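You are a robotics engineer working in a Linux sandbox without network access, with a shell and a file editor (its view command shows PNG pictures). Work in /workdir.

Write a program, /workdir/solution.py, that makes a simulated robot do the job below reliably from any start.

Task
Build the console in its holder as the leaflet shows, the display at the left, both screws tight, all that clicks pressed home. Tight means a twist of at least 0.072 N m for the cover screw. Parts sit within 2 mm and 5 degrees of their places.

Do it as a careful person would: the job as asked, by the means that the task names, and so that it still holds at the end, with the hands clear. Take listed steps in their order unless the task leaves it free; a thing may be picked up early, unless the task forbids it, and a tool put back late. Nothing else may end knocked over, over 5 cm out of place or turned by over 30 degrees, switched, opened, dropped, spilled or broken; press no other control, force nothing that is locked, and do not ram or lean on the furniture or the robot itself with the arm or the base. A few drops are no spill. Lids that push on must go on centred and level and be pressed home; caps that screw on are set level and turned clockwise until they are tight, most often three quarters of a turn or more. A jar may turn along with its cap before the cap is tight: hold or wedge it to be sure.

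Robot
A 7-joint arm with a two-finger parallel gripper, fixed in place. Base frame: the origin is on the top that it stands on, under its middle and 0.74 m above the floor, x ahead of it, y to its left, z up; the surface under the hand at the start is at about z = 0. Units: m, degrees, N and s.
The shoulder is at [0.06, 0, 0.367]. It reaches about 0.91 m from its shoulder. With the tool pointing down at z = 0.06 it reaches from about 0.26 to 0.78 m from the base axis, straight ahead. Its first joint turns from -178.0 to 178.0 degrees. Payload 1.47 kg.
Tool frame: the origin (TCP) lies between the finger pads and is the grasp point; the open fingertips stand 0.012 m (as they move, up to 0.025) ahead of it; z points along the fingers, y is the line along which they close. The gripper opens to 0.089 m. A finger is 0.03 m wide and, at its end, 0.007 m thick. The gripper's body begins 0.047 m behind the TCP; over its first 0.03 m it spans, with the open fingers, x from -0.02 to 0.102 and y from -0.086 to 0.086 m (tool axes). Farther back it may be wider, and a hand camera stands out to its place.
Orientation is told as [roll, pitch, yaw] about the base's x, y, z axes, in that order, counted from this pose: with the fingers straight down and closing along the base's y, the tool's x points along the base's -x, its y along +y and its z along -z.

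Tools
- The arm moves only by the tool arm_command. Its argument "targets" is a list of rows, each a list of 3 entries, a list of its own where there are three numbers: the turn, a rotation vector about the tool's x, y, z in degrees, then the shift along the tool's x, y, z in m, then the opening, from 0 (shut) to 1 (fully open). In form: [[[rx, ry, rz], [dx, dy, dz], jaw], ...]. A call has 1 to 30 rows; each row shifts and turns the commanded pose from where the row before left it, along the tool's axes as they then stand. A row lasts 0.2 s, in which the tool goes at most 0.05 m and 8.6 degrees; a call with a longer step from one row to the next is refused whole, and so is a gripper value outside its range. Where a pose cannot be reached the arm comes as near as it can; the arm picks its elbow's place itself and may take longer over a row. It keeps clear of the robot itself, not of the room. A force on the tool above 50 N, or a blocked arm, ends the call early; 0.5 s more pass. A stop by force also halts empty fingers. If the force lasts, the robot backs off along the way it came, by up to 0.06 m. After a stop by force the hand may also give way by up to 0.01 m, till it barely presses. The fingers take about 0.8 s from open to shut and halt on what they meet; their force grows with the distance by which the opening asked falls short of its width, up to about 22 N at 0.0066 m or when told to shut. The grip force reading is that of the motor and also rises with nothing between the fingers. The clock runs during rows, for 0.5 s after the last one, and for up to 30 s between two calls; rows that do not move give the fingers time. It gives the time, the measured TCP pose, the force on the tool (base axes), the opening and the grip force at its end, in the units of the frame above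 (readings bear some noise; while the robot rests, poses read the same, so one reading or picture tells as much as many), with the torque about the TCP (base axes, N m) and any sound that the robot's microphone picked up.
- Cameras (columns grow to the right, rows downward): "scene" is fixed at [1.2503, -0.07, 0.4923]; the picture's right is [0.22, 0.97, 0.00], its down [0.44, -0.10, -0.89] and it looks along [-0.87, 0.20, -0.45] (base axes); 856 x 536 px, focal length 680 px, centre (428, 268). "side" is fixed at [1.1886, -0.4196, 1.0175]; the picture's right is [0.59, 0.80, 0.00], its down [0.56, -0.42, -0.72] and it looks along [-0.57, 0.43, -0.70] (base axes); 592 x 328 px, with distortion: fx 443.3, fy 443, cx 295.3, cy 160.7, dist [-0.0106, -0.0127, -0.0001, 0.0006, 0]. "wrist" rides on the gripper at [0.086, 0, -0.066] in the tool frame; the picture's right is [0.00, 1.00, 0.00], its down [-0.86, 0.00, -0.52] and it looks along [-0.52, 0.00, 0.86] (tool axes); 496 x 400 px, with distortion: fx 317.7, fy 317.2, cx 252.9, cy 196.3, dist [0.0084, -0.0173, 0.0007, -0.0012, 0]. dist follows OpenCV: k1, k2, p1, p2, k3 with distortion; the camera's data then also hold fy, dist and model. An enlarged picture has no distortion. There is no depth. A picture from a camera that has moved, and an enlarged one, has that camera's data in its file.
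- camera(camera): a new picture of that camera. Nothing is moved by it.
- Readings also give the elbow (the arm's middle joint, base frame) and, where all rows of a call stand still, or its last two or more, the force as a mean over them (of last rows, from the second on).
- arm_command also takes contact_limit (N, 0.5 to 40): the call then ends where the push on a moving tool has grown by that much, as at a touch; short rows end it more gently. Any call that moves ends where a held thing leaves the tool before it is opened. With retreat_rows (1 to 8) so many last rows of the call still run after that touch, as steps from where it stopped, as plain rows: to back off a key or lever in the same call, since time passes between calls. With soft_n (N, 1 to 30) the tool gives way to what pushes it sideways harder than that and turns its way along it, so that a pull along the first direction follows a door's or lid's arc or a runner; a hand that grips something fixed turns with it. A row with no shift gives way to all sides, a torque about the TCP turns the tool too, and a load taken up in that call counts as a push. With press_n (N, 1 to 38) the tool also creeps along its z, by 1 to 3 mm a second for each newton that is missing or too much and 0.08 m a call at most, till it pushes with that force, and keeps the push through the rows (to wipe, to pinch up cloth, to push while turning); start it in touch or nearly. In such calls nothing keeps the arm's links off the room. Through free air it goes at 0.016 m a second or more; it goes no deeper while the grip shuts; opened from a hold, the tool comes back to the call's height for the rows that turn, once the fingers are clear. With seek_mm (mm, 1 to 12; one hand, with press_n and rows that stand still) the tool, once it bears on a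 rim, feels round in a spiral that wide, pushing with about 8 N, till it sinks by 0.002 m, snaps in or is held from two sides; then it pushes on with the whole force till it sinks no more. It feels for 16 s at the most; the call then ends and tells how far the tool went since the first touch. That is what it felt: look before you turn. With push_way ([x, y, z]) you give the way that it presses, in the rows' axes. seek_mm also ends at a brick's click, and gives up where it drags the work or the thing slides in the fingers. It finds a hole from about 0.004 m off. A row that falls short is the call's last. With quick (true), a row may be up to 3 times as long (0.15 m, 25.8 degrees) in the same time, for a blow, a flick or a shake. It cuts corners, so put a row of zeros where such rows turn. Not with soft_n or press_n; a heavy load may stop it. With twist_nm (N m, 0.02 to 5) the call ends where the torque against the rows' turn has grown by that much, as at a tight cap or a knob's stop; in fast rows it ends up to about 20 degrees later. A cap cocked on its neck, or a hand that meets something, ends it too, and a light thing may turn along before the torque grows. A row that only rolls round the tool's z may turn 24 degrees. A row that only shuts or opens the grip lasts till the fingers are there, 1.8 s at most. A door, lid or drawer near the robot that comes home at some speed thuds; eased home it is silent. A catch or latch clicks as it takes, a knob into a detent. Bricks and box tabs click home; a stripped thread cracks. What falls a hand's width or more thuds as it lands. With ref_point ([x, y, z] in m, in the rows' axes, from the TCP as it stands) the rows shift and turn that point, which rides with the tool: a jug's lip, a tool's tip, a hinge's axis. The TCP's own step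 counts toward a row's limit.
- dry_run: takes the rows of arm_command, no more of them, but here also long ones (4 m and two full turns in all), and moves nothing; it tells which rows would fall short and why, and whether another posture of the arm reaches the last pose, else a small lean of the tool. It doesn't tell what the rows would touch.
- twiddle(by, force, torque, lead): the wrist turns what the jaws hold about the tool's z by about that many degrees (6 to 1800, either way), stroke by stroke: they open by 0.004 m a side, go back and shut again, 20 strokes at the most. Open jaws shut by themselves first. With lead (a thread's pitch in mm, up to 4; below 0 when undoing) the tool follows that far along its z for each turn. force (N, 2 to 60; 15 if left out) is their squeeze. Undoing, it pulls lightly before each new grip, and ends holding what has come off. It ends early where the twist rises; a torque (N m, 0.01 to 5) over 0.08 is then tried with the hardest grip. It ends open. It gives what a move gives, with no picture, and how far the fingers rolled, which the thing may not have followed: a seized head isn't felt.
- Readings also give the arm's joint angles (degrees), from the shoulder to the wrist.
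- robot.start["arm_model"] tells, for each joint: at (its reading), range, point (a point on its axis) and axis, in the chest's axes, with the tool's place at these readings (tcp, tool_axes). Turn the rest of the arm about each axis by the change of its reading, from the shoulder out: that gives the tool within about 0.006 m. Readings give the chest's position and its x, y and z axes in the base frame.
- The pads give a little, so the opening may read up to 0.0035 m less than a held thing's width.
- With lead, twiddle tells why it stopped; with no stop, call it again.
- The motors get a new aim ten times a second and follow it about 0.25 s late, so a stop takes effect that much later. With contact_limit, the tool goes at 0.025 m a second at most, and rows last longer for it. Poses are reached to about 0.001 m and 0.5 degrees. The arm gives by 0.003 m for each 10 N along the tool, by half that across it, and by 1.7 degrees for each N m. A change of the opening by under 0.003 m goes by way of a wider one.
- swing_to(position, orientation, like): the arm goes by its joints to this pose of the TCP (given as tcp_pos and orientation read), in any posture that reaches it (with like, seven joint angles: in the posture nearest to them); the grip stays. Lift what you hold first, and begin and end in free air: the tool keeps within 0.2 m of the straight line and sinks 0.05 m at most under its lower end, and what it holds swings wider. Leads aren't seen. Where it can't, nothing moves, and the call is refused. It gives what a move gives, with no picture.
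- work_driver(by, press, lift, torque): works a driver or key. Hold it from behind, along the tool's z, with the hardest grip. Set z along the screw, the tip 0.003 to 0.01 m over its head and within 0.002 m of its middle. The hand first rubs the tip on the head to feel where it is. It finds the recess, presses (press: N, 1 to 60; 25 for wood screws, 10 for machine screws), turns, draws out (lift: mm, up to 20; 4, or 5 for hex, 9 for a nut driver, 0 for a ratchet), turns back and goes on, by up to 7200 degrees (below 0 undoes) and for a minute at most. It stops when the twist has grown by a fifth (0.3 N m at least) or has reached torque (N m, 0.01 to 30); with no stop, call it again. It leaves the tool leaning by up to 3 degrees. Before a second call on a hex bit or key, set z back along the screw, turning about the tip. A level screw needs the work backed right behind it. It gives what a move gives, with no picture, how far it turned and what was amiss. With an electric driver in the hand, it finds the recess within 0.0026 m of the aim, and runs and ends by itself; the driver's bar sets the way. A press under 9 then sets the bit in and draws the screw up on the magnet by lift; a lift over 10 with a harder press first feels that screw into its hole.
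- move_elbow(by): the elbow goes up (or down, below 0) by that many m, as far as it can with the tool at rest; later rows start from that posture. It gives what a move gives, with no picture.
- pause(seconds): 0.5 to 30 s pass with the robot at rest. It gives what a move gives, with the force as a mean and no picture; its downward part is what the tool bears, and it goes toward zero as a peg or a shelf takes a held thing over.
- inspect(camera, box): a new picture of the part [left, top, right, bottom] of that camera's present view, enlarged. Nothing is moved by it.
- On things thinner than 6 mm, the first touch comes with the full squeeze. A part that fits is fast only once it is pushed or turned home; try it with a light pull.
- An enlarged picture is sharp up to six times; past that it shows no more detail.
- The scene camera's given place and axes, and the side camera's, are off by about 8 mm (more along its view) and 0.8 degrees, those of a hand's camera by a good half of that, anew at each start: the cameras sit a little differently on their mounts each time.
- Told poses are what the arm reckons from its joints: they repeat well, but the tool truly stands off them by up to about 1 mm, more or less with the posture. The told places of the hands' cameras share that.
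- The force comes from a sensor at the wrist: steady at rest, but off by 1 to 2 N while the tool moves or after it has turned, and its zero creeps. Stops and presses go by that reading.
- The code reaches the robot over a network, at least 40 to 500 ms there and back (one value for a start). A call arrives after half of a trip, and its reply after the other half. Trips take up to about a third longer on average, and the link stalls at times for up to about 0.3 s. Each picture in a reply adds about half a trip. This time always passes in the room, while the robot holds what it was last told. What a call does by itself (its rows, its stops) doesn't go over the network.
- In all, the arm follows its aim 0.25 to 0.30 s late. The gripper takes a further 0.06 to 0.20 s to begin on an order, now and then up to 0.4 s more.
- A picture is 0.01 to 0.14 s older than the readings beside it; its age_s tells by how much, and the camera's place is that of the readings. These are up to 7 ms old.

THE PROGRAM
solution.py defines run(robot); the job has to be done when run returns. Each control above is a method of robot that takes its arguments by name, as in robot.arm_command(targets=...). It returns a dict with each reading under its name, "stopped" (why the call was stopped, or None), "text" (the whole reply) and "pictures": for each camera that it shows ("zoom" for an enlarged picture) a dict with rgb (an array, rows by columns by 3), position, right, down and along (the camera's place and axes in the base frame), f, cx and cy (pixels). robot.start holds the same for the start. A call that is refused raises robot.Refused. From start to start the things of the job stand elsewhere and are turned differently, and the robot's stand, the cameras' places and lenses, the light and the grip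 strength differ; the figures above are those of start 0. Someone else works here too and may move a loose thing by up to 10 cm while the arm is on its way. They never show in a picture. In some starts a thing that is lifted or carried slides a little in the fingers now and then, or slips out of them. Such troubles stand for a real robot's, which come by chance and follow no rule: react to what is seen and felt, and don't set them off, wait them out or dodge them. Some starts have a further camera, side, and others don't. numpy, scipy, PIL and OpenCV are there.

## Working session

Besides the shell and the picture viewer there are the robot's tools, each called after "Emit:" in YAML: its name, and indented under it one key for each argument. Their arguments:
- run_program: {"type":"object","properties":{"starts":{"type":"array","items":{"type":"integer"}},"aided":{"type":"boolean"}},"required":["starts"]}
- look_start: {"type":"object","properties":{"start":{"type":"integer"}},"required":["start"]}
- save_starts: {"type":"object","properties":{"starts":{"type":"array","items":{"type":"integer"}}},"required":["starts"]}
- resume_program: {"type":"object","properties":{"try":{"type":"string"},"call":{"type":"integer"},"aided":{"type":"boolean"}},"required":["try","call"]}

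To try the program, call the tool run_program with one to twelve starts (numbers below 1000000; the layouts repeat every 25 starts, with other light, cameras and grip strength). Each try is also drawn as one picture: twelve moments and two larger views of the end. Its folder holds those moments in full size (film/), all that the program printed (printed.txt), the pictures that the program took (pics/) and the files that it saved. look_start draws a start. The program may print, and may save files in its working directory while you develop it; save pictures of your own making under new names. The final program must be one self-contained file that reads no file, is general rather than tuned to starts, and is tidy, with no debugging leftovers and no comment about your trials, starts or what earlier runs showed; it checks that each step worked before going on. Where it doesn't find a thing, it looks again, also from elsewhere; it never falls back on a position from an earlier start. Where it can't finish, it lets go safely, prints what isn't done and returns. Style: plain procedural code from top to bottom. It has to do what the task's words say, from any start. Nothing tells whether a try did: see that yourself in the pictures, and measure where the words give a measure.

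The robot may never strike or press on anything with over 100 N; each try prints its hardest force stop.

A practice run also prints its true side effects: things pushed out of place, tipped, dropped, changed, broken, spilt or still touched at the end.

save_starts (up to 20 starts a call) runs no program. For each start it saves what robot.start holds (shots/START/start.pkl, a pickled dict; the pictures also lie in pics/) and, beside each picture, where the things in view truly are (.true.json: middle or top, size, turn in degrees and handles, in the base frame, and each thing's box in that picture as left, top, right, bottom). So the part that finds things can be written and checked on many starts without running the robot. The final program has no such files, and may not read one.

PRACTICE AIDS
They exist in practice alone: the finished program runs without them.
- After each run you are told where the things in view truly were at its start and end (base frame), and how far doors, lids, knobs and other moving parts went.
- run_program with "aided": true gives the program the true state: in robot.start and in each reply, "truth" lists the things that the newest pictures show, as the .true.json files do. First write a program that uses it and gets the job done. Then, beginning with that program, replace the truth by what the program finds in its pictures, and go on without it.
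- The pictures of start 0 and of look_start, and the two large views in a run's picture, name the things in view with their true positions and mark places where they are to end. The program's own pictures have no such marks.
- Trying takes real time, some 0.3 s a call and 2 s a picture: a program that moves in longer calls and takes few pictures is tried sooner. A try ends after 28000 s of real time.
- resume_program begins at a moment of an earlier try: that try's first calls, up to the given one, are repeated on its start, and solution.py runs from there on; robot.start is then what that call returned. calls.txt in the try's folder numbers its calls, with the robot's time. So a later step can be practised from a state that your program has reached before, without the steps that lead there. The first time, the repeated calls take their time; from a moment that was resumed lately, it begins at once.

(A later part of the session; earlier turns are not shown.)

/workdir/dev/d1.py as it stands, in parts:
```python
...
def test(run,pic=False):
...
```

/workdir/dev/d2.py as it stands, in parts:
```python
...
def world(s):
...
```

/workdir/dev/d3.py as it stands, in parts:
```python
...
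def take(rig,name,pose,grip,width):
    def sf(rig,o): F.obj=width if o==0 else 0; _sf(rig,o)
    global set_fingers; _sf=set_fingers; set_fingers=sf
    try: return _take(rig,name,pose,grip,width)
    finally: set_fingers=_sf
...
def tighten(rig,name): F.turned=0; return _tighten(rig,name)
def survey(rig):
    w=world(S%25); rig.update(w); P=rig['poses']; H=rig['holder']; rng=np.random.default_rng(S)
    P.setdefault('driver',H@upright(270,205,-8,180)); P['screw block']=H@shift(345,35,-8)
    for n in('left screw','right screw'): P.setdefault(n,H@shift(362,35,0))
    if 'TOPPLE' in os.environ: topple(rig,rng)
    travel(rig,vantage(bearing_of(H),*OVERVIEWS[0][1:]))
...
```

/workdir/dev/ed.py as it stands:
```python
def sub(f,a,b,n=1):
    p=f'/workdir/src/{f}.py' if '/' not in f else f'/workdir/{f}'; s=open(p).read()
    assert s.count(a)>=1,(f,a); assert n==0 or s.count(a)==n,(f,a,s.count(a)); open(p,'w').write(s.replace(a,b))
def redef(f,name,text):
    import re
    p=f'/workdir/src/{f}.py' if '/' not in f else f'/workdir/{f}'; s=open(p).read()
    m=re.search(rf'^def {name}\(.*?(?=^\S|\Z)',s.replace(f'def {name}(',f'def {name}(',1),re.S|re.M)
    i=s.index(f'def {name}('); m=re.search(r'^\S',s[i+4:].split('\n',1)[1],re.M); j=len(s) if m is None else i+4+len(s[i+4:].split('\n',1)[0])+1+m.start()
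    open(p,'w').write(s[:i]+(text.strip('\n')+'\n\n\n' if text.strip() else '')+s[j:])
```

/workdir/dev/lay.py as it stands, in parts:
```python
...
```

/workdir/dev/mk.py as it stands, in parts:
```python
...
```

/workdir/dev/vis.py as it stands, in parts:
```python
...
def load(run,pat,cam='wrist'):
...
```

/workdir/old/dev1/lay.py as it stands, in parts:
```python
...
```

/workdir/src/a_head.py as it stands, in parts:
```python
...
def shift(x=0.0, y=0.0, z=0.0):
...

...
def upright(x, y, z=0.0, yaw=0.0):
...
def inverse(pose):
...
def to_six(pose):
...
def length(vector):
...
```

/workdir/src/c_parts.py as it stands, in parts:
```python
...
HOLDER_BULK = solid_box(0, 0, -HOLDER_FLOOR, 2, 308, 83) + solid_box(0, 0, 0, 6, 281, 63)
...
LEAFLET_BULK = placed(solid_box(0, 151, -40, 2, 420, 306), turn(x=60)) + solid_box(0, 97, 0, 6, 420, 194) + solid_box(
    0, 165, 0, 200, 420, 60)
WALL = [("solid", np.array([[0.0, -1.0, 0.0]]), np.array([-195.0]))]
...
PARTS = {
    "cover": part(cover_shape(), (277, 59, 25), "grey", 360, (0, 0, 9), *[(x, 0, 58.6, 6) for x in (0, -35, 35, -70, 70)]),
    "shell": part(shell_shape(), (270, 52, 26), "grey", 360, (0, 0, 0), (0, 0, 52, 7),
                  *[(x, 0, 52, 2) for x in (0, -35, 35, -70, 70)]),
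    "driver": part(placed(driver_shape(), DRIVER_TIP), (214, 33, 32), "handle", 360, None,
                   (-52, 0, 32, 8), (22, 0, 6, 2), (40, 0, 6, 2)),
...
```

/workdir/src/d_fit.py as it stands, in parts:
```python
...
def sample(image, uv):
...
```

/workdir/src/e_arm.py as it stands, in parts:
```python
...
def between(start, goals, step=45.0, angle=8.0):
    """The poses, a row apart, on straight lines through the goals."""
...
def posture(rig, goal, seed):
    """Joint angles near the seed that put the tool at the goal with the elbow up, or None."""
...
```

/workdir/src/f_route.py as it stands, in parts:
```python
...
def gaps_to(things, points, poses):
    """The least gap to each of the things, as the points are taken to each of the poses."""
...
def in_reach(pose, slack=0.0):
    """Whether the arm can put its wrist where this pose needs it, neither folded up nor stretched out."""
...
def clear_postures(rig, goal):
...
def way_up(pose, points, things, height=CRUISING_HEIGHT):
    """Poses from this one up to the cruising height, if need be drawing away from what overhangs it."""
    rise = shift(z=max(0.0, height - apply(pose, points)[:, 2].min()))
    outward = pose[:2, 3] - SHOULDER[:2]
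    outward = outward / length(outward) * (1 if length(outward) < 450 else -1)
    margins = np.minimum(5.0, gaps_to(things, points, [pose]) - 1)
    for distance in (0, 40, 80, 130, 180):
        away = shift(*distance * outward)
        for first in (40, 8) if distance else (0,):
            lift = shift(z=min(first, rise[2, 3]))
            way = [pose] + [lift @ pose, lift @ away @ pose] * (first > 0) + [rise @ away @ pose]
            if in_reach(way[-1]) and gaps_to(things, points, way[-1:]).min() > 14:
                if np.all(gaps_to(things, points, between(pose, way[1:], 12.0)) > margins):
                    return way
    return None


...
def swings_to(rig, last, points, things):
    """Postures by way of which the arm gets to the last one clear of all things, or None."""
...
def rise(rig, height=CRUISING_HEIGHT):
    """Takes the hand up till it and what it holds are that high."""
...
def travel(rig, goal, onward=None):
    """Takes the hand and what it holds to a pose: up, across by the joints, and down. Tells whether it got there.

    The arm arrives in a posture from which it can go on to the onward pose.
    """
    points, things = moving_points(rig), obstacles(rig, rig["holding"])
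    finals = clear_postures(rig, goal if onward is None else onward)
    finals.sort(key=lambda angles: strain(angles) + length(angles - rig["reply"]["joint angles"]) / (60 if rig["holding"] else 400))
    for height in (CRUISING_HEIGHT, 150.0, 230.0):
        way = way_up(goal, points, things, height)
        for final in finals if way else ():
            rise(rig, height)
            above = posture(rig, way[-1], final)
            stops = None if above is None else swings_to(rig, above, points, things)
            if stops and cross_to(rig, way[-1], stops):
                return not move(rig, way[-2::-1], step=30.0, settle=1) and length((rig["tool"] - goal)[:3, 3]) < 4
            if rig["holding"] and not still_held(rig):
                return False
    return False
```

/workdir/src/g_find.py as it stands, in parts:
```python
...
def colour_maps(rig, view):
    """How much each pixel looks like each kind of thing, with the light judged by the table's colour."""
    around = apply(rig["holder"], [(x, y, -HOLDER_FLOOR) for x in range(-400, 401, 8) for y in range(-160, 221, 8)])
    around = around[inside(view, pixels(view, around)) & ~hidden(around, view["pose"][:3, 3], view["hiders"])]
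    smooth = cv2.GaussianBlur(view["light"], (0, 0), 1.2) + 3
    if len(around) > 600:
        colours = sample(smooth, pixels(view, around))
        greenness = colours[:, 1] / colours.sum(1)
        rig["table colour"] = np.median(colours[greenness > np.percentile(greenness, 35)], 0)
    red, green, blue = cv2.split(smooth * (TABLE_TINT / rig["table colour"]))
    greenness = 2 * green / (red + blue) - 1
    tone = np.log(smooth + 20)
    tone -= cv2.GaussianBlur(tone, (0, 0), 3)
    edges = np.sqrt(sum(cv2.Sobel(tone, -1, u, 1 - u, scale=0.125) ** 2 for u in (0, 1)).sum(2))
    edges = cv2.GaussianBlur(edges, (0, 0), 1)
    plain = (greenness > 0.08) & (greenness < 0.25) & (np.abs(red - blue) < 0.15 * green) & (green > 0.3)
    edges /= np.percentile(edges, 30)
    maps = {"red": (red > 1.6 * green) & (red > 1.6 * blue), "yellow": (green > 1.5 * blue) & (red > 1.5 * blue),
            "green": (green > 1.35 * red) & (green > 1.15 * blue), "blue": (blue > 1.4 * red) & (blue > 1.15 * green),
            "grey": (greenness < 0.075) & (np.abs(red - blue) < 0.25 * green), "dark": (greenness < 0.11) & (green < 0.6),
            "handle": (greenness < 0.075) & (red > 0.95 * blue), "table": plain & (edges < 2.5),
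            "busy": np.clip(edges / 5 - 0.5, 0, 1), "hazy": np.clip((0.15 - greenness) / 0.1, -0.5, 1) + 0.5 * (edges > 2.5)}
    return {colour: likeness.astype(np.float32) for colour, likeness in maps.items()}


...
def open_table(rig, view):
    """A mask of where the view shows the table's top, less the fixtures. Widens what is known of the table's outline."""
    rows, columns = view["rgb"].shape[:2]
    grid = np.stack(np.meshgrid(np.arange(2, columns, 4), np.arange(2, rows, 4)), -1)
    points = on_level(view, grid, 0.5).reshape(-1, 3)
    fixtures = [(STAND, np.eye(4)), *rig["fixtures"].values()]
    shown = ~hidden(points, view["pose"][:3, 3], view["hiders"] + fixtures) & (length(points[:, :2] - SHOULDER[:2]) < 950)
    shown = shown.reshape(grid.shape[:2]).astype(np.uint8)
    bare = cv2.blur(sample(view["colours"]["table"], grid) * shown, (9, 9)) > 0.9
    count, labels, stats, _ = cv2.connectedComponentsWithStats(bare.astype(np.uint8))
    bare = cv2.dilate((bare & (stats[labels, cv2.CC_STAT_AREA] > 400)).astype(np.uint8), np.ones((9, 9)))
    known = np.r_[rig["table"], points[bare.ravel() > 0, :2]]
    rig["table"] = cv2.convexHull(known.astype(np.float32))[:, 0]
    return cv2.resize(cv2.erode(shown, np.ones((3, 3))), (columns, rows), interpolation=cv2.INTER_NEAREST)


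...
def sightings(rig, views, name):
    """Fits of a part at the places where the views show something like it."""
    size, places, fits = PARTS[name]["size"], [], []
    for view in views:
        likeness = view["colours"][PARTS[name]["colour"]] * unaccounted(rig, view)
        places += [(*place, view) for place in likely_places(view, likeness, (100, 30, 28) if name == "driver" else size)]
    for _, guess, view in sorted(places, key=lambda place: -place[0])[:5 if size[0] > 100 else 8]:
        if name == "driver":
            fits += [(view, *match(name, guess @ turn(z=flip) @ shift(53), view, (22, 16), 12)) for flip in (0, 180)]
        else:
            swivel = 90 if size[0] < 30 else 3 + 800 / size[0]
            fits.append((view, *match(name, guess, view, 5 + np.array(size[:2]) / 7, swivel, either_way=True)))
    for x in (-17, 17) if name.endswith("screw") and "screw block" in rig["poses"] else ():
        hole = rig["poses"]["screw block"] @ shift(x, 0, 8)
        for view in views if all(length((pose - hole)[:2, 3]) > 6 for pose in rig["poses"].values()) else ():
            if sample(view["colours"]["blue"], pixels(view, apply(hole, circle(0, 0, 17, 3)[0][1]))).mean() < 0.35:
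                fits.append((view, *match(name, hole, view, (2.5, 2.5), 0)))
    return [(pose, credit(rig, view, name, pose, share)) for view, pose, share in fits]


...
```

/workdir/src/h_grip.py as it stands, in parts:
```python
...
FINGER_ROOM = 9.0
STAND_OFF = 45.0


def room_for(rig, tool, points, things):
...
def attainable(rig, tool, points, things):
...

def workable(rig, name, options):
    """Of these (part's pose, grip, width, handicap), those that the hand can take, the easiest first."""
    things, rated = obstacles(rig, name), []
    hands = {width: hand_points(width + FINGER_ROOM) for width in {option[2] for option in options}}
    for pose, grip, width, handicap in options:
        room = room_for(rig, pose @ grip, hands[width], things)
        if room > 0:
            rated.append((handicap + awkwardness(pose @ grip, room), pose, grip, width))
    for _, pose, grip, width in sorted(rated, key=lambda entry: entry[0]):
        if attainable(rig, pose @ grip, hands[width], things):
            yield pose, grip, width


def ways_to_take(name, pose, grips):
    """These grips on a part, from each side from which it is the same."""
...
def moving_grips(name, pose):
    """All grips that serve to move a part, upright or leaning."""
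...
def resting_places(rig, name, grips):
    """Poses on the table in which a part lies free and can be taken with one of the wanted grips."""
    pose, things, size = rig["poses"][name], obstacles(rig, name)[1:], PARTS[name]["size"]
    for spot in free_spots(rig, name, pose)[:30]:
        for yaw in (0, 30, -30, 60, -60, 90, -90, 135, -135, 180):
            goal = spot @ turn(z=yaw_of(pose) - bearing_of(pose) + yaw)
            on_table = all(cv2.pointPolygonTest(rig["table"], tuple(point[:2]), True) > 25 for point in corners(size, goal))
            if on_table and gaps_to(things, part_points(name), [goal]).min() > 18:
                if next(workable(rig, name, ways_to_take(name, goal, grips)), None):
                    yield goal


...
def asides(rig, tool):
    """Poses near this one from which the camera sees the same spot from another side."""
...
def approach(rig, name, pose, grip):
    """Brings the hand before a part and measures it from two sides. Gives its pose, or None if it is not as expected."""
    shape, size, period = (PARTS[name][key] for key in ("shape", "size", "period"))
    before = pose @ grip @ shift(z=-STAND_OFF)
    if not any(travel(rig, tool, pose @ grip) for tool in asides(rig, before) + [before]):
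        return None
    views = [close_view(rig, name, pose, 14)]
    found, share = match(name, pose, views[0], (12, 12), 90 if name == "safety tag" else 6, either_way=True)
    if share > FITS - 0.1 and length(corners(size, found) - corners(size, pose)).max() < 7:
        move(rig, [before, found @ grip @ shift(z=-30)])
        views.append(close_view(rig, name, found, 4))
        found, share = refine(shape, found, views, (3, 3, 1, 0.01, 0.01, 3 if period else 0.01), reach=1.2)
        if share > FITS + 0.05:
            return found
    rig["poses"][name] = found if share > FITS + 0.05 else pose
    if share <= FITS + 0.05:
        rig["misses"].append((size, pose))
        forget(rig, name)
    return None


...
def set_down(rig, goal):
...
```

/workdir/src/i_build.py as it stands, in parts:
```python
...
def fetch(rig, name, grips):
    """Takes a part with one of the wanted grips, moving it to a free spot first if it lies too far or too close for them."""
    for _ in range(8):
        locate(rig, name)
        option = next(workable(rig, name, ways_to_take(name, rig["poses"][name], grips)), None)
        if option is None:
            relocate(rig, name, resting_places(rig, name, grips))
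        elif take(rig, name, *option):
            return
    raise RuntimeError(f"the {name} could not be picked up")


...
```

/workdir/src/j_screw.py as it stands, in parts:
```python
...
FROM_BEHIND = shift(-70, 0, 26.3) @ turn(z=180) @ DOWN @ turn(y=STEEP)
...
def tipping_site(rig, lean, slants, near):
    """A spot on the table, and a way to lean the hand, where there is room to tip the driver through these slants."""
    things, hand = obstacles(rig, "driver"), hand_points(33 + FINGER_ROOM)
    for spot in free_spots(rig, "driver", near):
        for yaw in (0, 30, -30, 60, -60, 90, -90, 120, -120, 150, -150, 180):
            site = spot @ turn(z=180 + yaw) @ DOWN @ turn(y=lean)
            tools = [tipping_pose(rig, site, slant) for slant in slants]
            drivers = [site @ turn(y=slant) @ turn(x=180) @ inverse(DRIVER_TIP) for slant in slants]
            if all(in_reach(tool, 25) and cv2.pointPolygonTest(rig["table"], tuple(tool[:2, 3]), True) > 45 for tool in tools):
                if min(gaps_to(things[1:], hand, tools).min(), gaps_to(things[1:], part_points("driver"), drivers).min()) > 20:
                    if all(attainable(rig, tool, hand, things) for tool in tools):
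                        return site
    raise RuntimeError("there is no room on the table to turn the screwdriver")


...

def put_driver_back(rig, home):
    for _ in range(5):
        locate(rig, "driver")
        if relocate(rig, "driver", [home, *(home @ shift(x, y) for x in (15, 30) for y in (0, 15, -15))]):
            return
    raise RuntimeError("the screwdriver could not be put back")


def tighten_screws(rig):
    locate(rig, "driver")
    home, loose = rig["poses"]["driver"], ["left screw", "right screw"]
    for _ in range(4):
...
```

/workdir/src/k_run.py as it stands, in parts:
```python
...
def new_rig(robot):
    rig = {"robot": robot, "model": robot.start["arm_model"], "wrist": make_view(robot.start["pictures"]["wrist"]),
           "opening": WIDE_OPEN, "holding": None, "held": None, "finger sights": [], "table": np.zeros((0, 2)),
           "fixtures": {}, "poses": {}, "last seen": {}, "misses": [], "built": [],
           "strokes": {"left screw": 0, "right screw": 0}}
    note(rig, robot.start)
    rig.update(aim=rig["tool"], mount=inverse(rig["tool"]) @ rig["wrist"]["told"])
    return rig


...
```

```bash
cd /workdir; dmesg 2>/dev/null | tail -5; cat /sys/fs/cgroup/memory.events /sys/fs/cgroup/memory.max /sys/fs/cgroup/memory.peak 2>/dev/null; for s in 17 18; do cat runs/034_start$s/printed.txt; tail -2 runs/034_start$s/calls.txt; ls runs/034_start$s; done; df -h /workdir /tmp | cat; du -sh runs; cat src/d_fit.py
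```

```text
50 39.3 s arm_command
51 39.4 s inspect
calls.txt
film
film.png
pics
printed.txt
solution.py
53 51.0 s arm_command
54 51.4 s inspect
calls.txt
film
film.png
pics
printed.txt
solution.py
Filesystem      Size  Used Avail Use% Mounted on
/dev/vda        252G  3.5G   78G   5% /
/dev/vda        252G  3.5G   78G   5% /
2.0G	runs

# ---------------------------------------------------------------- fitting shapes to pictures

def make_view(picture):
    """A picture without distortion, with its camera's pose as it was told."""
    rgb, f, fy = picture["rgb"], picture["f"], picture.get("fy", picture["f"])
    centre = np.array([picture["cx"], picture["cy"]]) - 0.5
    if np.any(picture.get("dist", 0)):
        lens = np.array([[f, 0, centre[0]], [0, fy, centre[1]], [0, 0, 1]])
        maps = cv2.initUndistortRectifyMap(lens, np.array(picture["dist"], float), None, lens,
                                           rgb.shape[1::-1], cv2.CV_32FC1)
        rgb = cv2.remap(rgb, *maps, cv2.INTER_CUBIC, borderMode=cv2.BORDER_REPLICATE)
    pose = shift(*1000 * np.array(picture["position"]))
    pose[:3, :3] = Rotation.from_matrix(np.c_[picture["right"], picture["down"], picture["along"]]).as_matrix()
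    return {"rgb": rgb, "light": rgb.astype(np.float32), "f": np.array([f, fy]),
            "centre": centre, "told": pose, "pose": pose, "hiders": []}


def pixels(view, points):
    local = (np.asarray(points, float) - view["pose"][:3, 3]) @ view["pose"][:3, :3]
    return view["centre"] + view["f"] * local[..., :2] / np.maximum(local[..., 2:], 1.0)


def on_level(view, uv, height):
    """Where the rays through these pixels meet a level plane."""
    flat = (np.asarray(uv, float) - view["centre"]) / view["f"]
    rays = np.concatenate([flat, np.ones_like(flat[..., :1])], -1) @ view["pose"][:3, :3].T
    eye = view["pose"][:3, 3]
    return eye + rays * (height - eye[2]) / np.minimum(rays[..., 2:], -1e-3)


def inside(view, uv, margin=2):
    rows, columns = view["rgb"].shape[:2]
    return np.all((uv > margin) & (uv < np.array([columns, rows]) - 1 - margin), -1)


def sample(image, uv):
    uv = np.asarray(uv, np.float32)
    grid = uv.reshape(len(uv), -1, 2)
    values = cv2.remap(image, grid[..., 0], grid[..., 1], cv2.INTER_LINEAR, borderMode=cv2.BORDER_REPLICATE)
    return values.reshape(uv.shape[:-1] + image.shape[2:])


def hidden(points, eye, things):
    """Which points lie behind a solid of these (shape, pose) pairs, seen from the eye."""
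    covered = np.zeros(len(points), bool)
    for shape, pose in things:
        back = inverse(pose)
        local = apply(back, points)
        rays = apply(back, eye) - local
        for kind, normals, limits in shape:
            if kind == "solid":
                rate = normals @ rays.T + 1e-9
                cut = (limits[:, None] - 0.12 - normals @ local.T) / rate
                covered |= np.where(rate < 0, cut, 0).max(0, initial=0) < np.where(rate > 0, cut, 1).min(0, initial=1)
    return covered


def outline(shape, pose, view, others=()):
    """Points on the edges that the view can show, and the edges' directions, in the shape's frame."""
    eye = apply(inverse(pose), view["pose"][:3, 3])
    points, ways = [], []
    for kind, first, second in shape:
        if kind == "edge":
            points.append(first)
            ways.append(second)
        elif kind == "post":
            across = np.cross(second, eye - first[0, :3])
            cos = first[:, 3:] / max(length(across), 1e-6)
            for side in (-1, 1) if cos.max() < 0.66 else ():
                points.append(first[:, :3] + cos * (cos * np.cross(across, second) + side * np.sqrt(1 - cos ** 2) * across))
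                ways.append(np.tile(second, (len(first), 1)))
    points, ways = np.concatenate(points), np.concatenate(ways)
    keep = inside(view, pixels(view, apply(pose, points)), 4)
    keep &= np.abs(np.sum(ways * (eye - points), 1)) < 0.985 * length(eye - points)
    points, ways = points[keep], ways[keep]
    keep = ~hidden(apply(pose, points), view["pose"][:3, 3], [(shape, pose), *view["hiders"], *others])
    return points[keep], ways[keep]


def drawn(view, pose, points, ways):
    """The pixels of edge points, and the edges' normals in the picture."""
    uv = pixels(view, apply(pose, points))
    along = pixels(view, apply(pose, points + 0.1 * ways)) - uv
    return uv, along[:, ::-1] * [1, -1] / (length(along)[:, None] + 1e-12)


def nearest_edges(view, uv, normals, reach):
    """How far along each normal the likeliest edge lies (pixels), and how clear it is (0 to 1)."""
    steps = np.arange(-np.ceil(reach) - 2, np.ceil(reach) + 2.1, 0.5)
    sideways = (normals[:, ::-1] * [1, -1])[:, None, None] * np.array([-2.0, -1.0, 0.0, 1.0, 2.0])[:, None]
    profile = sample(view["light"], uv[:, None, None] + normals[:, None, None] * steps[:, None, None] + sideways).mean(2)
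    slope = length(profile[:, 4:] + profile[:, 3:-1] - profile[:, 1:-3] - profile[:, :-4]) / 3
    before, middle, after, steps = slope[:, :-2], slope[:, 1:-1], slope[:, 2:], steps[3:-3]
    contrast = middle / (profile[:, 3:-3].mean(2) + 40)
    clear = contrast ** 2 / (contrast ** 2 + 0.025 ** 2)
    merit = (middle >= before) * (middle > after) * clear * contrast ** 0.3 * np.exp(-(steps / reach) ** 2)
    best = np.arange(len(uv)), merit.argmax(1)
    bend = np.minimum(before[best] - 2 * middle[best] + after[best], -1e-9)
    found = merit[best] > 0
    return (steps[best[1]] + 0.25 * (before[best] - after[best]) / bend) * found, clear[best] * found


def gap_rates(view, pose, points, normals, frame):
    """How far the points move along their normals as the shape shifts along, and turns about, the frame's axes."""
    local = apply(inverse(frame) @ pose, points)
    uv = pixels(view, apply(frame, local))
    moved = [pixels(view, apply(frame @ from_six(0.01 * unit), local)) for unit in np.eye(6)]
    return np.sum((moved - uv) * normals, -1).T / 0.01


def scale_at(view, point):
    """Pixels to the millimetre at a point."""
    return view["f"][0] / max(1.0, (point - view["pose"][:3, 3]) @ view["pose"][:3, 2])


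def edge_gaps(view, pose, points, ways, reach, slack=0.14):
    """For edge points: their normals in the picture, the gaps to the nearest edges, weights, and which are met."""
    uv, normals = drawn(view, pose, points, ways)
    scale = scale_at(view, apply(pose, points.mean(0)))
    width = max(1.6, 1.15 * slack * scale, reach * scale)
    gaps, clear = nearest_edges(view, uv, normals, width)
    weights = clear * np.maximum(0, 1 - (gaps / (1.1 * width)) ** 2) ** 2 / (0.8 + 0.06 * scale) ** 2
    return normals, gaps, weights, (np.abs(gaps) < max(0.9, slack * scale)) * np.minimum(1, 1.6 * clear)


def refine(shape, pose, views, spread, frame=None, reach=0.8, others=(), expected=None):
    """Draws a shape onto the nearest edges of the views.

    spread tells how far it may be from the expected pose along and about the frame's axes.
    Returns the pose and the share of its outline that lies on edges.
    """
    frame = pose if frame is None else frame
    stiffness = 1 / np.maximum(np.array(spread, float), 1e-4) ** 2
    expected = pose if expected is None else expected
    share, seen, slack = 0.0, [], 0.35 if shape is FLUTED_KNOB else 0.14
    for index, narrowing in enumerate((1, 1, 0.7, 0.5, 0.35, 0.25, 0.2, 0.2)):
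        if index in (0, 3):
            seen = [(view, *outline(shape, pose, view, others)) for view in views]
            seen = [entry for entry in seen if len(entry[1]) >= 8]
            if not seen:
                return pose, 0.0
        matrix = np.diag(stiffness)
        pull = -stiffness * to_six(inverse(frame) @ pose @ inverse(expected) @ frame)
        hits = []
        for view, points, ways in seen:
            normals, gaps, weights, met = edge_gaps(view, pose, points, ways, reach * narrowing, slack)
            rates = gap_rates(view, pose, points, normals, frame)
            matrix += rates.T @ (rates * weights[:, None])
            pull += rates.T @ (gaps * weights)
            hits.append(met)
        pose = frame @ from_six(np.linalg.solve(matrix, pull)) @ inverse(frame) @ pose
        share = np.concatenate(hits).mean()
    return from_six(to_six(pose)), share


def edge_maps(view, shrink):
    """How clear an edge is at each pixel of the shrunk picture, for each of twelve directions."""
    if ("maps", shrink) not in view:
        tone = np.log(view["light"] + 40)
        tone = cv2.resize(tone, None, fx=1 / shrink, fy=1 / shrink, interpolation=cv2.INTER_AREA)
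        tone = cv2.GaussianBlur(tone, (0, 0), 0.6)
        tone -= 0.8 * cv2.GaussianBlur(tone, (0, 0), 3.0)
        du, dv = cv2.Sobel(tone, -1, 1, 0, scale=0.125), cv2.Sobel(tone, -1, 0, 1, scale=0.125)
        uu, uv, vv = (du * du).sum(2), (du * dv).sum(2), (dv * dv).sum(2)
        floor = 0.02 ** 2 + 0.5 * cv2.GaussianBlur(uu + vv, (0, 0), 2.0)
        maps = []
        for angle in np.arange(12) * np.pi / 12:
            cos, sin = float(np.cos(angle)), float(np.sin(angle))
            power = uu * cos * cos + 2 * uv * cos * sin + vv * sin * sin
            clear = cv2.GaussianBlur(power / (power + floor) * (power / (uu + vv + 1e-9)) ** 4, (0, 0), 0.7)
            maps.append(np.pad(clear, 1))
        view["maps", shrink] = np.array(maps)
    return view["maps", shrink]


def search(shape, poses, view, spans, frame=None, others=(), grain=0.5):
    """Tries each pose at every shift within the spans along the frame's axes; gives the best and its merit."""
    axes = np.eye(4) if frame is None else frame
    best, outlined = (poses[0], 0.0), None
    for pose in poses:
        if outlined is None or np.abs(pose - outlined)[:3, :3].max() > 0.15:
            outlined, (points, ways) = pose, outline(shape, pose, view, others)
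            thinned = np.linspace(0, len(points) - 1, min(len(points), 200)).astype(int)
            points, ways = points[thinned], ways[thinned]
        if len(points) < 8:
            continue
        scale = scale_at(view, apply(pose, points.mean(0)))
        shrink = int(np.clip(round(grain * scale), 1, 12))
        maps, step = edge_maps(view, shrink), shrink / scale
        grid = np.meshgrid(*[np.arange(-int(span / step), int(span / step) + 1) * step for span in spans])
        shifts = np.stack(grid, -1).reshape(-1, 3)
        normals = drawn(view, pose, points, ways)[1]
        index = np.round(np.arctan2(normals[:, 1:], normals[:, :1]) * 12 / np.pi).astype(np.int32) % 12
        local = apply(inverse(view["pose"]) @ pose, points).T.astype(np.float32)[:, :, None]
        moves = (view["pose"][:3, :3].T @ axes[:3, :3] @ shifts.T).astype(np.float32)
        nearness = 1 / (local[2] + moves[2])
        for axis, limit in ((1, maps.shape[1]), (0, maps.shape[2])):
            place = (local[axis] + moves[axis]) * nearness * float(view["f"][axis] / shrink)
            place += float((view["centre"][axis] + 0.5) / shrink + 1)
            index = index * limit + place.clip(0, limit - 1).astype(np.int32)
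        merit = maps.take(index).sum(0) / (len(points) + 10)
        if merit.max() > best[1]:
            best = shift(*axes[:3, :3] @ shifts[merit.argmax()]) @ pose, float(merit.max())
    return best
```

```bash
cd /workdir && export OMP_NUM_THREADS=1 OPENBLAS_NUM_THREADS=1; cat > /tmp/m.py <<'E'
import resource,sys
sys.argv=['x','034_start7','034_start7'][:2]; __name__='t'
exec(open('/workdir/dev/d1.py').read())
import builtins
_sp=spot_parts
def spot_parts(rig,v): rig.setdefault('misses',[]); _sp(rig,v)
print(resource.getrusage(0).ru_maxrss//1024); test('034_start7'); print(resource.getrusage(0).ru_maxrss//1024)
E
python /tmp/m.py
python - <<'E'
exec(open('/workdir/dev/ed.py').read())
sub('d_fit','''How clear an edge is at each pixel of the shrunk picture,''','''How clear an edge is (0 to 255) at each pixel of the shrunk picture,''')
sub('d_fit','maps.append(np.pad(clear, 1))','maps.append(np.pad(255 * clear + 0.5, 1).astype(np.uint8))')
sub('d_fit','maps.take(index).sum(0) / (len(points) + 10)','maps.take(index).sum(0, np.uint16) / 255 / (len(points) + 10)')
sub('g_find','{colour: likeness.astype(np.float32) for','{colour: likeness.astype(np.float16) for')
sub('g_find','sample(view["colours"]["table"], grid)','sample(np.float32(view["colours"]["table"]), grid)')
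sub('g_find','view["colours"][PARTS[name]["colour"]] * unacc','np.float32(view["colours"][PARTS[name]["colour"]]) * unacc')
sub('g_find','sample(view["colours"]["blue"], pixels','sample(np.float32(view["colours"]["blue"]), pixels')
E
python /tmp/m.py
```

```text
81
7 15s cover 87/56 shell 70/40 drive 91/0 screw 99/0 displ!WRONG 0/91 key b 97/54 safet 89/51 red b 95/0 yello 92/0 green 94/0 knob 82/46 beepe 97/0 left  89/64 right 87/64 windo 78/60 |
826
82
7 15s cover 87/56 shell 70/40 drive 91/0 screw 99/0 displ!WRONG 0/91 key b 97/54 safet 89/51 red b 95/0 yello 92/0 green 94/0 knob 82/46 beepe 97/0 left  89/64 right 87/64 windo 78/60 |
524
```

```bash
cd /workdir && export OMP_NUM_THREADS=1 OPENBLAS_NUM_THREADS=1; grep -h 'spotted displ' runs/034*/trace.txt; grep -h 'spotted.*screw' runs/034_start14/trace.txt; cat > /tmp/m2.py <<'E'
import resource,sys,tracemalloc
sys.argv=['x','034_start7','034_start7'][:2]; __name__='t'
exec(open('/workdir/dev/d1.py').read())
_sp=spot_parts
def spot_parts(rig,v): rig.setdefault('misses',[]); _sp(rig,v)
tracemalloc.start(); PK={}
def wrapm(n):
    f=globals()[n]
    def g(*a,**k):
        c=tracemalloc.get_traced_memory()[0]; tracemalloc.reset_peak(); r=f(*a,**k); c2,p=tracemalloc.get_traced_memory(); PK[n]=max(PK.get(n,(0,0)),(p>>20,(p-c)>>20)); return r
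    globals()[n]=g
for n in 'search colour_maps open_table likely_places blue_frame'.split(): wrapm(n)
test('034_start7'); print(PK)
E
python /tmp/m2.py
```

```text
  55  123.9   spotted display board <743.1 -60.1 -0.0 y-86.4 t0.0>
  55   68.9   spotted display board <695.2 19.1 -0.0 y106.0 t0.0>
  55  113.2   spotted display board <793.9 30.0 0.0 y-155.9 t0.0>
  55   42.5   spotted display board <793.4 -137.5 -0.0 y-17.9 t0.0>
  54   67.8   spotted display board <265.4 36.4 -0.0 y-119.5 t0.0>
  55   68.9   spotted screw block <134.8 -85.9 -0.0 y-0.1 t0.0>
  55   68.9   spotted left screw <229.5 -23.5 -0.0 y0.0 t0.0>
  55   68.9   spotted right screw <151.6 -85.7 8.0 y-0.1 t0.0>
7 19s cover 87/56 shell 70/40 drive 91/0 screw 99/0 displ!WRONG 0/91 key b 97/54 safet 89/51 red b 95/0 yello 92/0 green 94/0 knob 82/46 beepe 97/0 left  89/64 right 87/64 windo 78/60 |
{'blue_frame': (98, 28), 'search': (336, 120), 'colour_maps': (284, 121), 'open_table': (262, 70), 'likely_places': (358, 125)}
```

```bash
cd /workdir && python - <<'E'
exec(open('/workdir/dev/ed.py').read())
sub('f_route','''            if in_reach(way[-1]) and gaps_to(things, points, way[-1:]).min() > 14:
                if np.all(gaps_to(things, points, between(pose, way[1:], 12.0)) > margins):
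                    return way
    return None
''','''            poses = between(pose, way[1:], 12.0)
            if all(map(in_reach, poses)) and gaps_to(things, points, way[-1:]).min() > 14:
                if np.all(gaps_to(things, points, poses) > margins):
                    return way
    return None


def follow(rig, angles, way):
    """The postures by which the arm goes along a way, from this one at its start; empty if it cannot."""
    trail = [angles]
    for pose in between(way[0], way[1:]):
        trail.append(posture(rig, pose, trail[-1]))
        if trail[-1] is None:
            return []
    return trail
''')
sub('f_route','''            rise(rig, height)
            above = posture(rig, way[-1], final)
            stops = None if above is None else swings_to(rig, above, points, things)
''','''            rise(rig, height)
            trail = follow(rig, final, [onward] + way)
            stops = trail and swings_to(rig, trail[-1], points, things)
''')
sub('f_route','''    finals = clear_postures(rig, goal if onward is None else onward)
''','''    onward = goal if onward is None else onward
    finals = clear_postures(rig, onward)
''')
redef('h_grip','attainable','''
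def effort(rig, tool, points, things):
    """The strain on the arm as it comes down to this pose; infinite if it cannot, or has failed to before."""
    if any(length(to_six(inverse(tool) @ other)) < 12 for other in rig["dead ends"]):
        return np.inf
    finals = clear_postures(rig, tool)
    way = finals and way_up(tool @ shift(z=-STAND_OFF), points, things)
    trails = [follow(rig, angles, [tool] + way) for angles in finals] if way else []
    return min((max(map(strain, trail)) for trail in trails if trail), default=np.inf)
''')
sub('h_grip','def workable(rig, name, options):','def workable(rig, name, options, limit=np.inf):')
sub('h_grip','if attainable(rig, pose @ grip, hands[width], things):','if effort(rig, pose @ grip, hands[width], things) < limit:')
sub('h_grip','STAND_OFF = 45.0\n','STAND_OFF = 45.0\nEASY = 1.6\n')
sub('h_grip','ways_to_take(name, goal, grips)), None)','ways_to_take(name, goal, grips), EASY), None)')
sub('h_grip','''asides(rig, before) + [before]):
        return None''','''asides(rig, before) + [before]):
        rig["dead ends"].append(pose @ grip)
        return None''')
sub('j_screw','all(attainable(rig, tool, hand, things) for tool in tools)','all(effort(rig, tool, hand, things) < EASY for tool in tools)')
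sub('i_build','''        option = next(workable(rig, name, ways_to_take(name, rig["poses"][name], grips)), None)''','''        options = ways_to_take(name, rig["poses"][name], grips)
        option = next(workable(rig, name, options, EASY if grips[0][0] is FROM_BEHIND else np.inf), None)''')
redef('j_screw','put_driver_back','''
def put_driver_back(rig, home):
    places = [home @ shift(x, y) for x, y in ((0, 0), (15, 0), (-15, 0), (0, 15), (0, -15), (30, 0), (-30, 0))]
    for place in places:
        grips = [(grip, width, 0) for _, grip, width in islice(workable(rig, "driver", moving_grips("driver", place)), 4)]
        if grips:
            fetch(rig, "driver", grips)
            if set_down(rig, place):
                return
    raise RuntimeError("the screwdriver could not be put back")
''')
sub('k_run','"misses": [], "built": [],','"misses": [], "dead ends": [], "built": [],')
sub('dev/d3.py','''    w=world(S%25); rig.update(w); P=rig['poses']; H=rig['holder']; rng=np.random.default_rng(S)
    P.setdefault('driver',H@upright(270,205,-8,180)); P['screw block']=H@shift(345,35,-8)
    for n in('left screw','right screw'): P.setdefault(n,H@shift(362,35,0))
''','''    w=real_world(S%25); rig.update(w); P=rig['poses']; H=rig['holder']; rng=np.random.default_rng(S)
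''')
sub('dev/d3.py','''def survey(rig):''','''def real_world(s):
    import glob
    for f in sorted(glob.glob('/workdir/runs/0*_start*/rigs.pkl'))[::-1]:
        if int(f.split('start')[1].split('/')[0])%25!=s: continue
        R=pickle.load(open(f,'rb')); ks=[k for k in R if k>0]
        if not ks: continue
        _,a,r,_=pickle.loads(R[min(ks)])
        if a==('shell',) and len(r['poses'])==len(PARTS):
            r['fixtures']={k:({'wall':WALL,'holder':HOLDER_BULK,'leaflet':LEAFLET_BULK}[k],v[1]) for k,v in r['fixtures'].items()}
            return {k:r[k] for k in('holder','poses','table','fixtures')}
    raise RuntimeError('no survey')
def survey(rig):''')
E
export OMP_NUM_THREADS=1 OPENBLAS_NUM_THREADS=1; time (seq 0 24 | xargs -P2 -n13 python dev/d3.py | sort -n)
```

```text
0 665 0 ['The console is built.'] 
1 0 0 ['Stopped because no survey. Not done: shell, display board, key board, '] 
2 615 0 ['The console is built.'] 
3 631 0 ['The console is built.'] 
4 651 0 ['The console is built.'] 
5 652 0 ['The console is built.'] 
6 620 0 ['The console is built.'] 
7 687 0 ['STOP fit_part/put_in/travel', 'The console is built.'] 
8 0 0 ['Stopped because no survey. Not done: shell, display board, key board, '] 
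9 643 0 ['STOP relocate/set_down/travel', 'The console is built.'] 
10 187 3 ['Stopped because the hand has no room to move the right screw. Not done'] 
11 658 0 ['The console is built.'] 
12 625 0 ['The console is built.'] 
13 0 0 ['Stopped because no survey. Not done: shell, display board, key board, '] 
14 663 0 ['The console is built.'] 
15 178 3 ['Stopped because the arm found no way to carry the driver. Not done: ti'] 
16 620 3 ['STOP fit_part/put_in/travel', 'Stopped because the arm found no way to carry the driver. Not done: ti'] 
17 0 0 ['Stopped because no survey. Not done: shell, display board, key board, '] 
18 0 0 ['Stopped because no survey. Not done: shell, display board, key board, '] 
19 0 0 ['Stopped because no survey. Not done: shell, display board, key board, '] 
20 0 0 ['Stopped because no survey. Not done: shell, display board, key board, '] 
21 646 0 ['The console is built.'] 
22 0 0 ['Stopped because no survey. Not done: shell, display board, key board, '] 
23 686 0 ['The console is built.'] 
24 0 0 ['Stopped because no survey. Not done: shell, display board, key board, '] 
real	3m12.643s
user	4m45.887s
sys	0m0.956s
```

```bash
cd /workdir && python dev/mk.py && cat > dev/survey_only.py <<'E'
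def fit_part(rig,name):
    RIGS[CALLS[0]]=pickle.dumps(('fit_part',(name,),{k:v for k,v in rig.items() if k not in('robot','reply','finger sights','wrist')},{k:v for k,v in rig['wrist'].items() if k in('f','centre','told')}))
    raise RuntimeError('this is a survey only; unknown: '+str([n for n in PARTS if n not in rig['poses']]))
STEPS=['shell']
E
cat dev/survey_only.py >> solution.py; for s in 10 15 16; do echo == $s; n=$(grep -n '!' runs/fake_$s/trace.txt | head -1 | cut -d: -f1); sed -n "$((n-4)),$((n))p" runs/fake_$s/trace.txt | cut -c1-190; done
```

```text
== 10
   0    0.0   fetch  right screw ((<9.0 0.0 38.6 y180.0 t0.0> 9 0.00437) (<9.0 -0.0 38.6 y-0.0 t0.0> 9 1.41) (<1.3 0.8 40.5 y-150.0 t15.0> 9 0.3) (<-1.5 0.0 40.5 y180.0 t15.0> 9 0.3) (<-2.5 
   0    0.0     take  right screw <68.4 -135.8 8.0 y-134.9 t0.0> <11.6 6.7 38.1 y-150.0 t56.0> 9
   0    0.0       approach  right screw <68.4 -135.8 8.0 y-134.9 t0.0> <11.6 6.7 38.1 y-150.0 t56.0>
   0    0.0         travel  <55.4 -184.7 71.3 y75.1 t56.0> <65.0 -148.7 46.1 y75.1 t56.0> -> False
   0    0.0         !travel failed 0 [-12.0, 24.5, 0.1, 94.0, 0.8, 76.5, 2.8] <566.5 -103.9 258.3 y-15.1 t15.0>
== 15
   0    0.0   line_up_driver 
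   0    0.0     tip_driver  -42 4 <35.3 -433.5 26.3 y8.9 t58.0>
   0    0.0       tipping_site  -42 (24.4 4) <35.3 -433.5 26.3 y8.9 t58.0> -> <157.7 -459.7 0.0 y162.0 t42.0>
   0    0.0       travel  <108.0 -443.6 189.4 y162.0 t42.0> -> False
   0    0.0       !travel failed 0 [-118.1, 22.8, 1.9, 110.5, 43.3, 89.3, -143.1] <35.3 -433.5 256.3 y8.9 t58.0>
== 16
   0    0.0   lay_driver_down  <250.4 -247.1 -0.0 y-2.1 t0.0>
   0    0.0     tip_driver  58.0 23.0 <250.4 -247.1 -0.0 y-2.1 t0.0>
   0    0.0       tipping_site  58.0 (-1.18e-15 23.0) <250.4 -247.1 -0.0 y-2.1 t0.0> -> <104.4 -422.7 0.0 y6.0 t58.0>
   0    0.0       travel  <-41.1 -438.0 116.4 y6.0 t58.0> -> False
   0    0.0       !travel failed 0 [-9.6, -35.3, 0.0, 134.9, -0.0, 80.4, -135.0] <356.0 -50.0 408.9 y125.4 t0.0>
```

Emit:
run_program:
  starts: [33,38,42,43,45]

```text
start 33: the program ran to its end; ended at 41 s after 55 calls; force stops 0; side effects: none; picture: runs/035_start33/film.png
truly, at the start (base frame, m): console shell middle [0.683, 0.171, 0.013], turned 48.0 degrees; display board middle [0.596, 0.264, 0.008], turned -58.0 degrees; key board middle [0.589, 0.429, 0.017], turned -94.0 degrees; console cover middle [0.411, -0.107, 0.013], turned 41.0 degrees; green button middle [0.261, 0.035, 0.011], turned -87.0 degrees; yellow button middle [0.197, -0.055, 0.011], turned -148.0 degrees; red button middle [0.549, 0.066, 0.011], turned 143.0 degrees; cover screw middle [0.223, -0.078, 0.009], turned 94.0 degrees; beeper middle [0.685, 0.3, 0.008], turned 130.0 degrees; display window middle [0.405, 0.338, 0.005], turned 58.0 degrees; speed knob middle [0.414, 0.242, 0.008], turned 4.0 degrees; safety tag middle [0.459, 0.217, 0.012], turned 58.0 degrees; console leaflet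 middle [0.678, -0.145, 0.133], turned -135.0 degrees; cross screwdriver middle [0.423, -0.209, 0.015], turned 46.0 degrees
truly, at the end (base frame, m): console shell middle [0.683, 0.171, 0.013], turned 48.0 degrees; display board middle [0.596, 0.264, 0.008], turned -58.0 degrees; key board middle [0.589, 0.429, 0.017], turned -94.0 degrees; console cover middle [0.411, -0.107, 0.013], turned 41.0 degrees; green button middle [0.261, 0.035, 0.011], turned -87.0 degrees; yellow button middle [0.197, -0.055, 0.011], turned -148.0 degrees; red button middle [0.549, 0.066, 0.011], turned 143.0 degrees; cover screw middle [0.223, -0.078, 0.009], turned 94.0 degrees; beeper middle [0.685, 0.3, 0.008], turned 130.0 degrees; display window middle [0.405, 0.338, 0.005], turned 58.0 degrees; speed knob middle [0.414, 0.242, 0.008], turned 4.0 degrees; safety tag middle [0.459, 0.217, 0.012], turned 58.0 degrees; console leaflet middle [0.678, -0.145, 0.133], turned -135.0 degrees
Stopped because this is a survey only; unknown: []. Not done: shell.
calls 55 time 41 cpu 21 odd 0

start 38: the program ran to its end; ended at 38 s after 55 calls; force stops 0; side effects: none; picture: runs/035_start38/film.png
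truly, at the start (base frame, m): console shell middle [0.538, -0.077, 0.013], turned 153.0 degrees; display board middle [0.817, -0.049, 0.008], turned 164.0 degrees; key board middle [0.596, -0.349, 0.017], turned -127.0 degrees; console cover middle [0.321, -0.305, 0.013], turned 172.0 degrees; green button middle [0.161, -0.197, 0.011], turned 140.0 degrees; yellow button middle [0.216, -0.151, 0.011], turned -176.0 degrees; red button middle [0.294, -0.175, 0.011], turned -30.0 degrees; cover screw middle [0.26, -0.068, 0.009], turned -166.0 degrees; beeper middle [0.809, -0.166, 0.008], turned 48.0 degrees; display window middle [0.74, -0.355, 0.005], turned -37.0 degrees; speed knob middle [0.428, -0.396, 0.008], turned -100.0 degrees; safety tag middle [0.285, -0.104, 0.012], turned 60.0 degrees
truly, at the end (base frame, m): console shell middle [0.538, -0.077, 0.013], turned 153.0 degrees; display board middle [0.817, -0.049, 0.008], turned 164.0 degrees; key board middle [0.596, -0.349, 0.017], turned -127.0 degrees; console cover middle [0.321, -0.305, 0.013], turned 172.0 degrees; green button middle [0.161, -0.197, 0.011], turned 140.0 degrees; yellow button middle [0.216, -0.151, 0.011], turned -176.0 degrees; red button middle [0.294, -0.175, 0.011], turned -30.0 degrees; cover screw middle [0.26, -0.068, 0.009], turned -166.0 degrees; beeper middle [0.809, -0.166, 0.008], turned 48.0 degrees; display window middle [0.74, -0.355, 0.005], turned -37.0 degrees; speed knob middle [0.428, -0.396, 0.008], turned -100.0 degrees; safety tag middle [0.285, -0.104, 0.012], turned 60.0 degrees; console leaflet middle [0.473, -0.559, 0.133], turned -178.0 degrees
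Stopped because this is a survey only; unknown: []. Not done: shell.
calls 55 time 38 cpu 21 odd 0

start 42: the program ran to its end; ended at 37 s after 52 calls; force stops 0; side effects: none; picture: runs/035_start42/film.png
truly, at the start (base frame, m): console shell middle [0.641, -0.315, 0.013], turned 168.0 degrees; display board middle [0.502, 0.06, 0.008], turned -123.0 degrees; key board middle [0.494, -0.069, 0.017], turned 4.0 degrees; console cover middle [0.183, -0.273, 0.013], turned 180.0 degrees; green button middle [0.277, -0.06, 0.011], turned 99.0 degrees; yellow button middle [0.151, -0.204, 0.011], turned 11.0 degrees; red button middle [0.347, -0.068, 0.011], turned 90.0 degrees; cover screw middle [0.205, -0.207, 0.009], turned 180.0 degrees; beeper middle [0.595, -0.177, 0.008], turned 69.0 degrees; display window middle [0.844, -0.113, 0.005], turned 124.0 degrees; speed knob middle [0.17, -0.142, 0.008], turned -87.0 degrees; safety tag middle [0.402, -0.338, 0.012], turned 122.0 degrees
truly, at the end (base frame, m): console shell middle [0.641, -0.315, 0.013], turned 168.0 degrees; display board middle [0.502, 0.06, 0.008], turned -123.0 degrees; key board middle [0.494, -0.069, 0.017], turned 4.0 degrees; console cover middle [0.183, -0.273, 0.013], turned 180.0 degrees; green button middle [0.277, -0.06, 0.011], turned 99.0 degrees; yellow button middle [0.151, -0.204, 0.011], turned 11.0 degrees; red button middle [0.347, -0.068, 0.011], turned 90.0 degrees; cover screw middle [0.205, -0.207, 0.009], turned 180.0 degrees; beeper middle [0.595, -0.177, 0.008], turned 69.0 degrees; display window middle [0.844, -0.113, 0.005], turned 124.0 degrees; speed knob middle [0.17, -0.142, 0.008], turned -87.0 degrees; safety tag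 middle [0.402, -0.338, 0.012], turned 122.0 degrees; console leaflet middle [0.407, -0.509, 0.133], turned 180.0 degrees; cross screwdriver middle [0.107, -0.347, 0.015], turned -4.0 degrees
Stopped because this is a survey only; unknown: []. Not done: shell.
calls 52 time 37 cpu 20 odd 1

start 43: the program ran to its end; ended at 48 s after 54 calls; force stops 0; side effects: none; picture: runs/035_start43/film.png
truly, at the start (base frame, m): console shell middle [0.765, -0.23, 0.013], turned -179.0 degrees; display board middle [0.533, 0.108, 0.008], turned 180.0 degrees; key board middle [0.753, -0.072, 0.017], turned -156.0 degrees; console cover middle [0.288, -0.221, 0.013], turned -177.0 degrees; green button middle [0.449, -0.026, 0.011], turned -104.0 degrees; yellow button middle [0.215, -0.093, 0.011], turned 134.0 degrees; red button middle [0.272, -0.142, 0.011], turned -133.0 degrees; cover screw middle [0.292, -0.049, 0.009], turned -131.0 degrees; beeper middle [0.523, -0.28, 0.008], turned 154.0 degrees; display window middle [0.858, -0.019, 0.005], turned -126.0 degrees; speed knob middle [0.365, 0.015, 0.008], turned -55.0 degrees; safety tag middle [0.51, 0.043, 0.012], turned 57.0 degrees; cross screwdriver middle [0.188, -0.296, 0.015], turned 1.0 degrees; console leaflet middle [0.494, -0.448, 0.133], turned -180.0 degrees
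truly, at the end (base frame, m): console shell middle [0.765, -0.23, 0.013], turned -179.0 degrees; display board middle [0.533, 0.108, 0.008], turned 180.0 degrees; key board middle [0.753, -0.072, 0.017], turned -156.0 degrees; console cover middle [0.288, -0.221, 0.013], turned -177.0 degrees; green button middle [0.449, -0.026, 0.011], turned -104.0 degrees; yellow button middle [0.215, -0.093, 0.011], turned 134.0 degrees; red button middle [0.272, -0.142, 0.011], turned -133.0 degrees; cover screw middle [0.292, -0.049, 0.009], turned -131.0 degrees; beeper middle [0.523, -0.28, 0.008], turned 154.0 degrees; display window middle [0.858, -0.019, 0.005], turned -126.0 degrees; speed knob middle [0.365, 0.015, 0.008], turned -55.0 degrees; safety tag middle [0.51, 0.043, 0.012], turned 57.0 degrees; console leaflet middle [0.494, -0.448, 0.133], turned -180.0 degrees
Stopped because this is a survey only; unknown: []. Not done: shell.
calls 54 time 48 cpu 21 odd 0

start 45: the program ran to its end; ended at 61 s after 55 calls; force stops 0; side effects: none; picture: runs/035_start45/film.png
truly, at the start (base frame, m): console shell middle [0.618, -0.245, 0.013], turned -160.0 degrees; display board middle [0.708, 0.07, 0.008], turned -101.0 degrees; key board middle [0.493, 0.005, 0.017], turned -6.0 degrees; console cover middle [0.258, -0.218, 0.013], turned -178.0 degrees; green button middle [0.363, -0.026, 0.011], turned -8.0 degrees; yellow button middle [0.302, 0.094, 0.011], turned 138.0 degrees; red button middle [0.405, -0.286, 0.011], turned 152.0 degrees; cover screw middle [0.195, -0.111, 0.009], turned -11.0 degrees; cover screw middle [0.118, -0.135, 0.017], turned 180.0 degrees; beeper middle [0.787, -0.065, 0.008], turned 5.0 degrees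; display window middle [0.722, -0.047, 0.005], turned -8.0 degrees; speed knob middle [0.28, 0.144, 0.008], turned -133.0 degrees; safety tag middle [0.259, -0.059, 0.012], turned 148.0 degrees
truly, at the end (base frame, m): console shell middle [0.618, -0.245, 0.013], turned -160.0 degrees; display board middle [0.708, 0.07, 0.008], turned -101.0 degrees; key board middle [0.493, 0.005, 0.017], turned -6.0 degrees; console cover middle [0.258, -0.218, 0.013], turned -178.0 degrees; green button middle [0.363, -0.026, 0.011], turned -8.0 degrees; yellow button middle [0.302, 0.094, 0.011], turned 138.0 degrees; red button middle [0.405, -0.286, 0.011], turned 152.0 degrees; cover screw middle [0.195, -0.111, 0.009], turned -11.0 degrees; cover screw middle [0.118, -0.135, 0.017], turned 180.0 degrees; beeper middle [0.787, -0.065, 0.008], turned 5.0 degrees; display window middle [0.722, -0.047, 0.005], turned -8.0 degrees; speed knob middle [0.28, 0.144, 0.008], turned -133.0 degrees; safety tag middle [0.259, -0.059, 0.012], turned 148.0 degrees; console leaflet middle [0.417, -0.451, 0.133], turned 175.0 degrees; cross screwdriver middle [0.24, -0.295, 0.015], turned 0.0 degrees
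Stopped because this is a survey only; unknown: []. Not done: shell.
calls 55 time 60 cpu 21 odd 0
```

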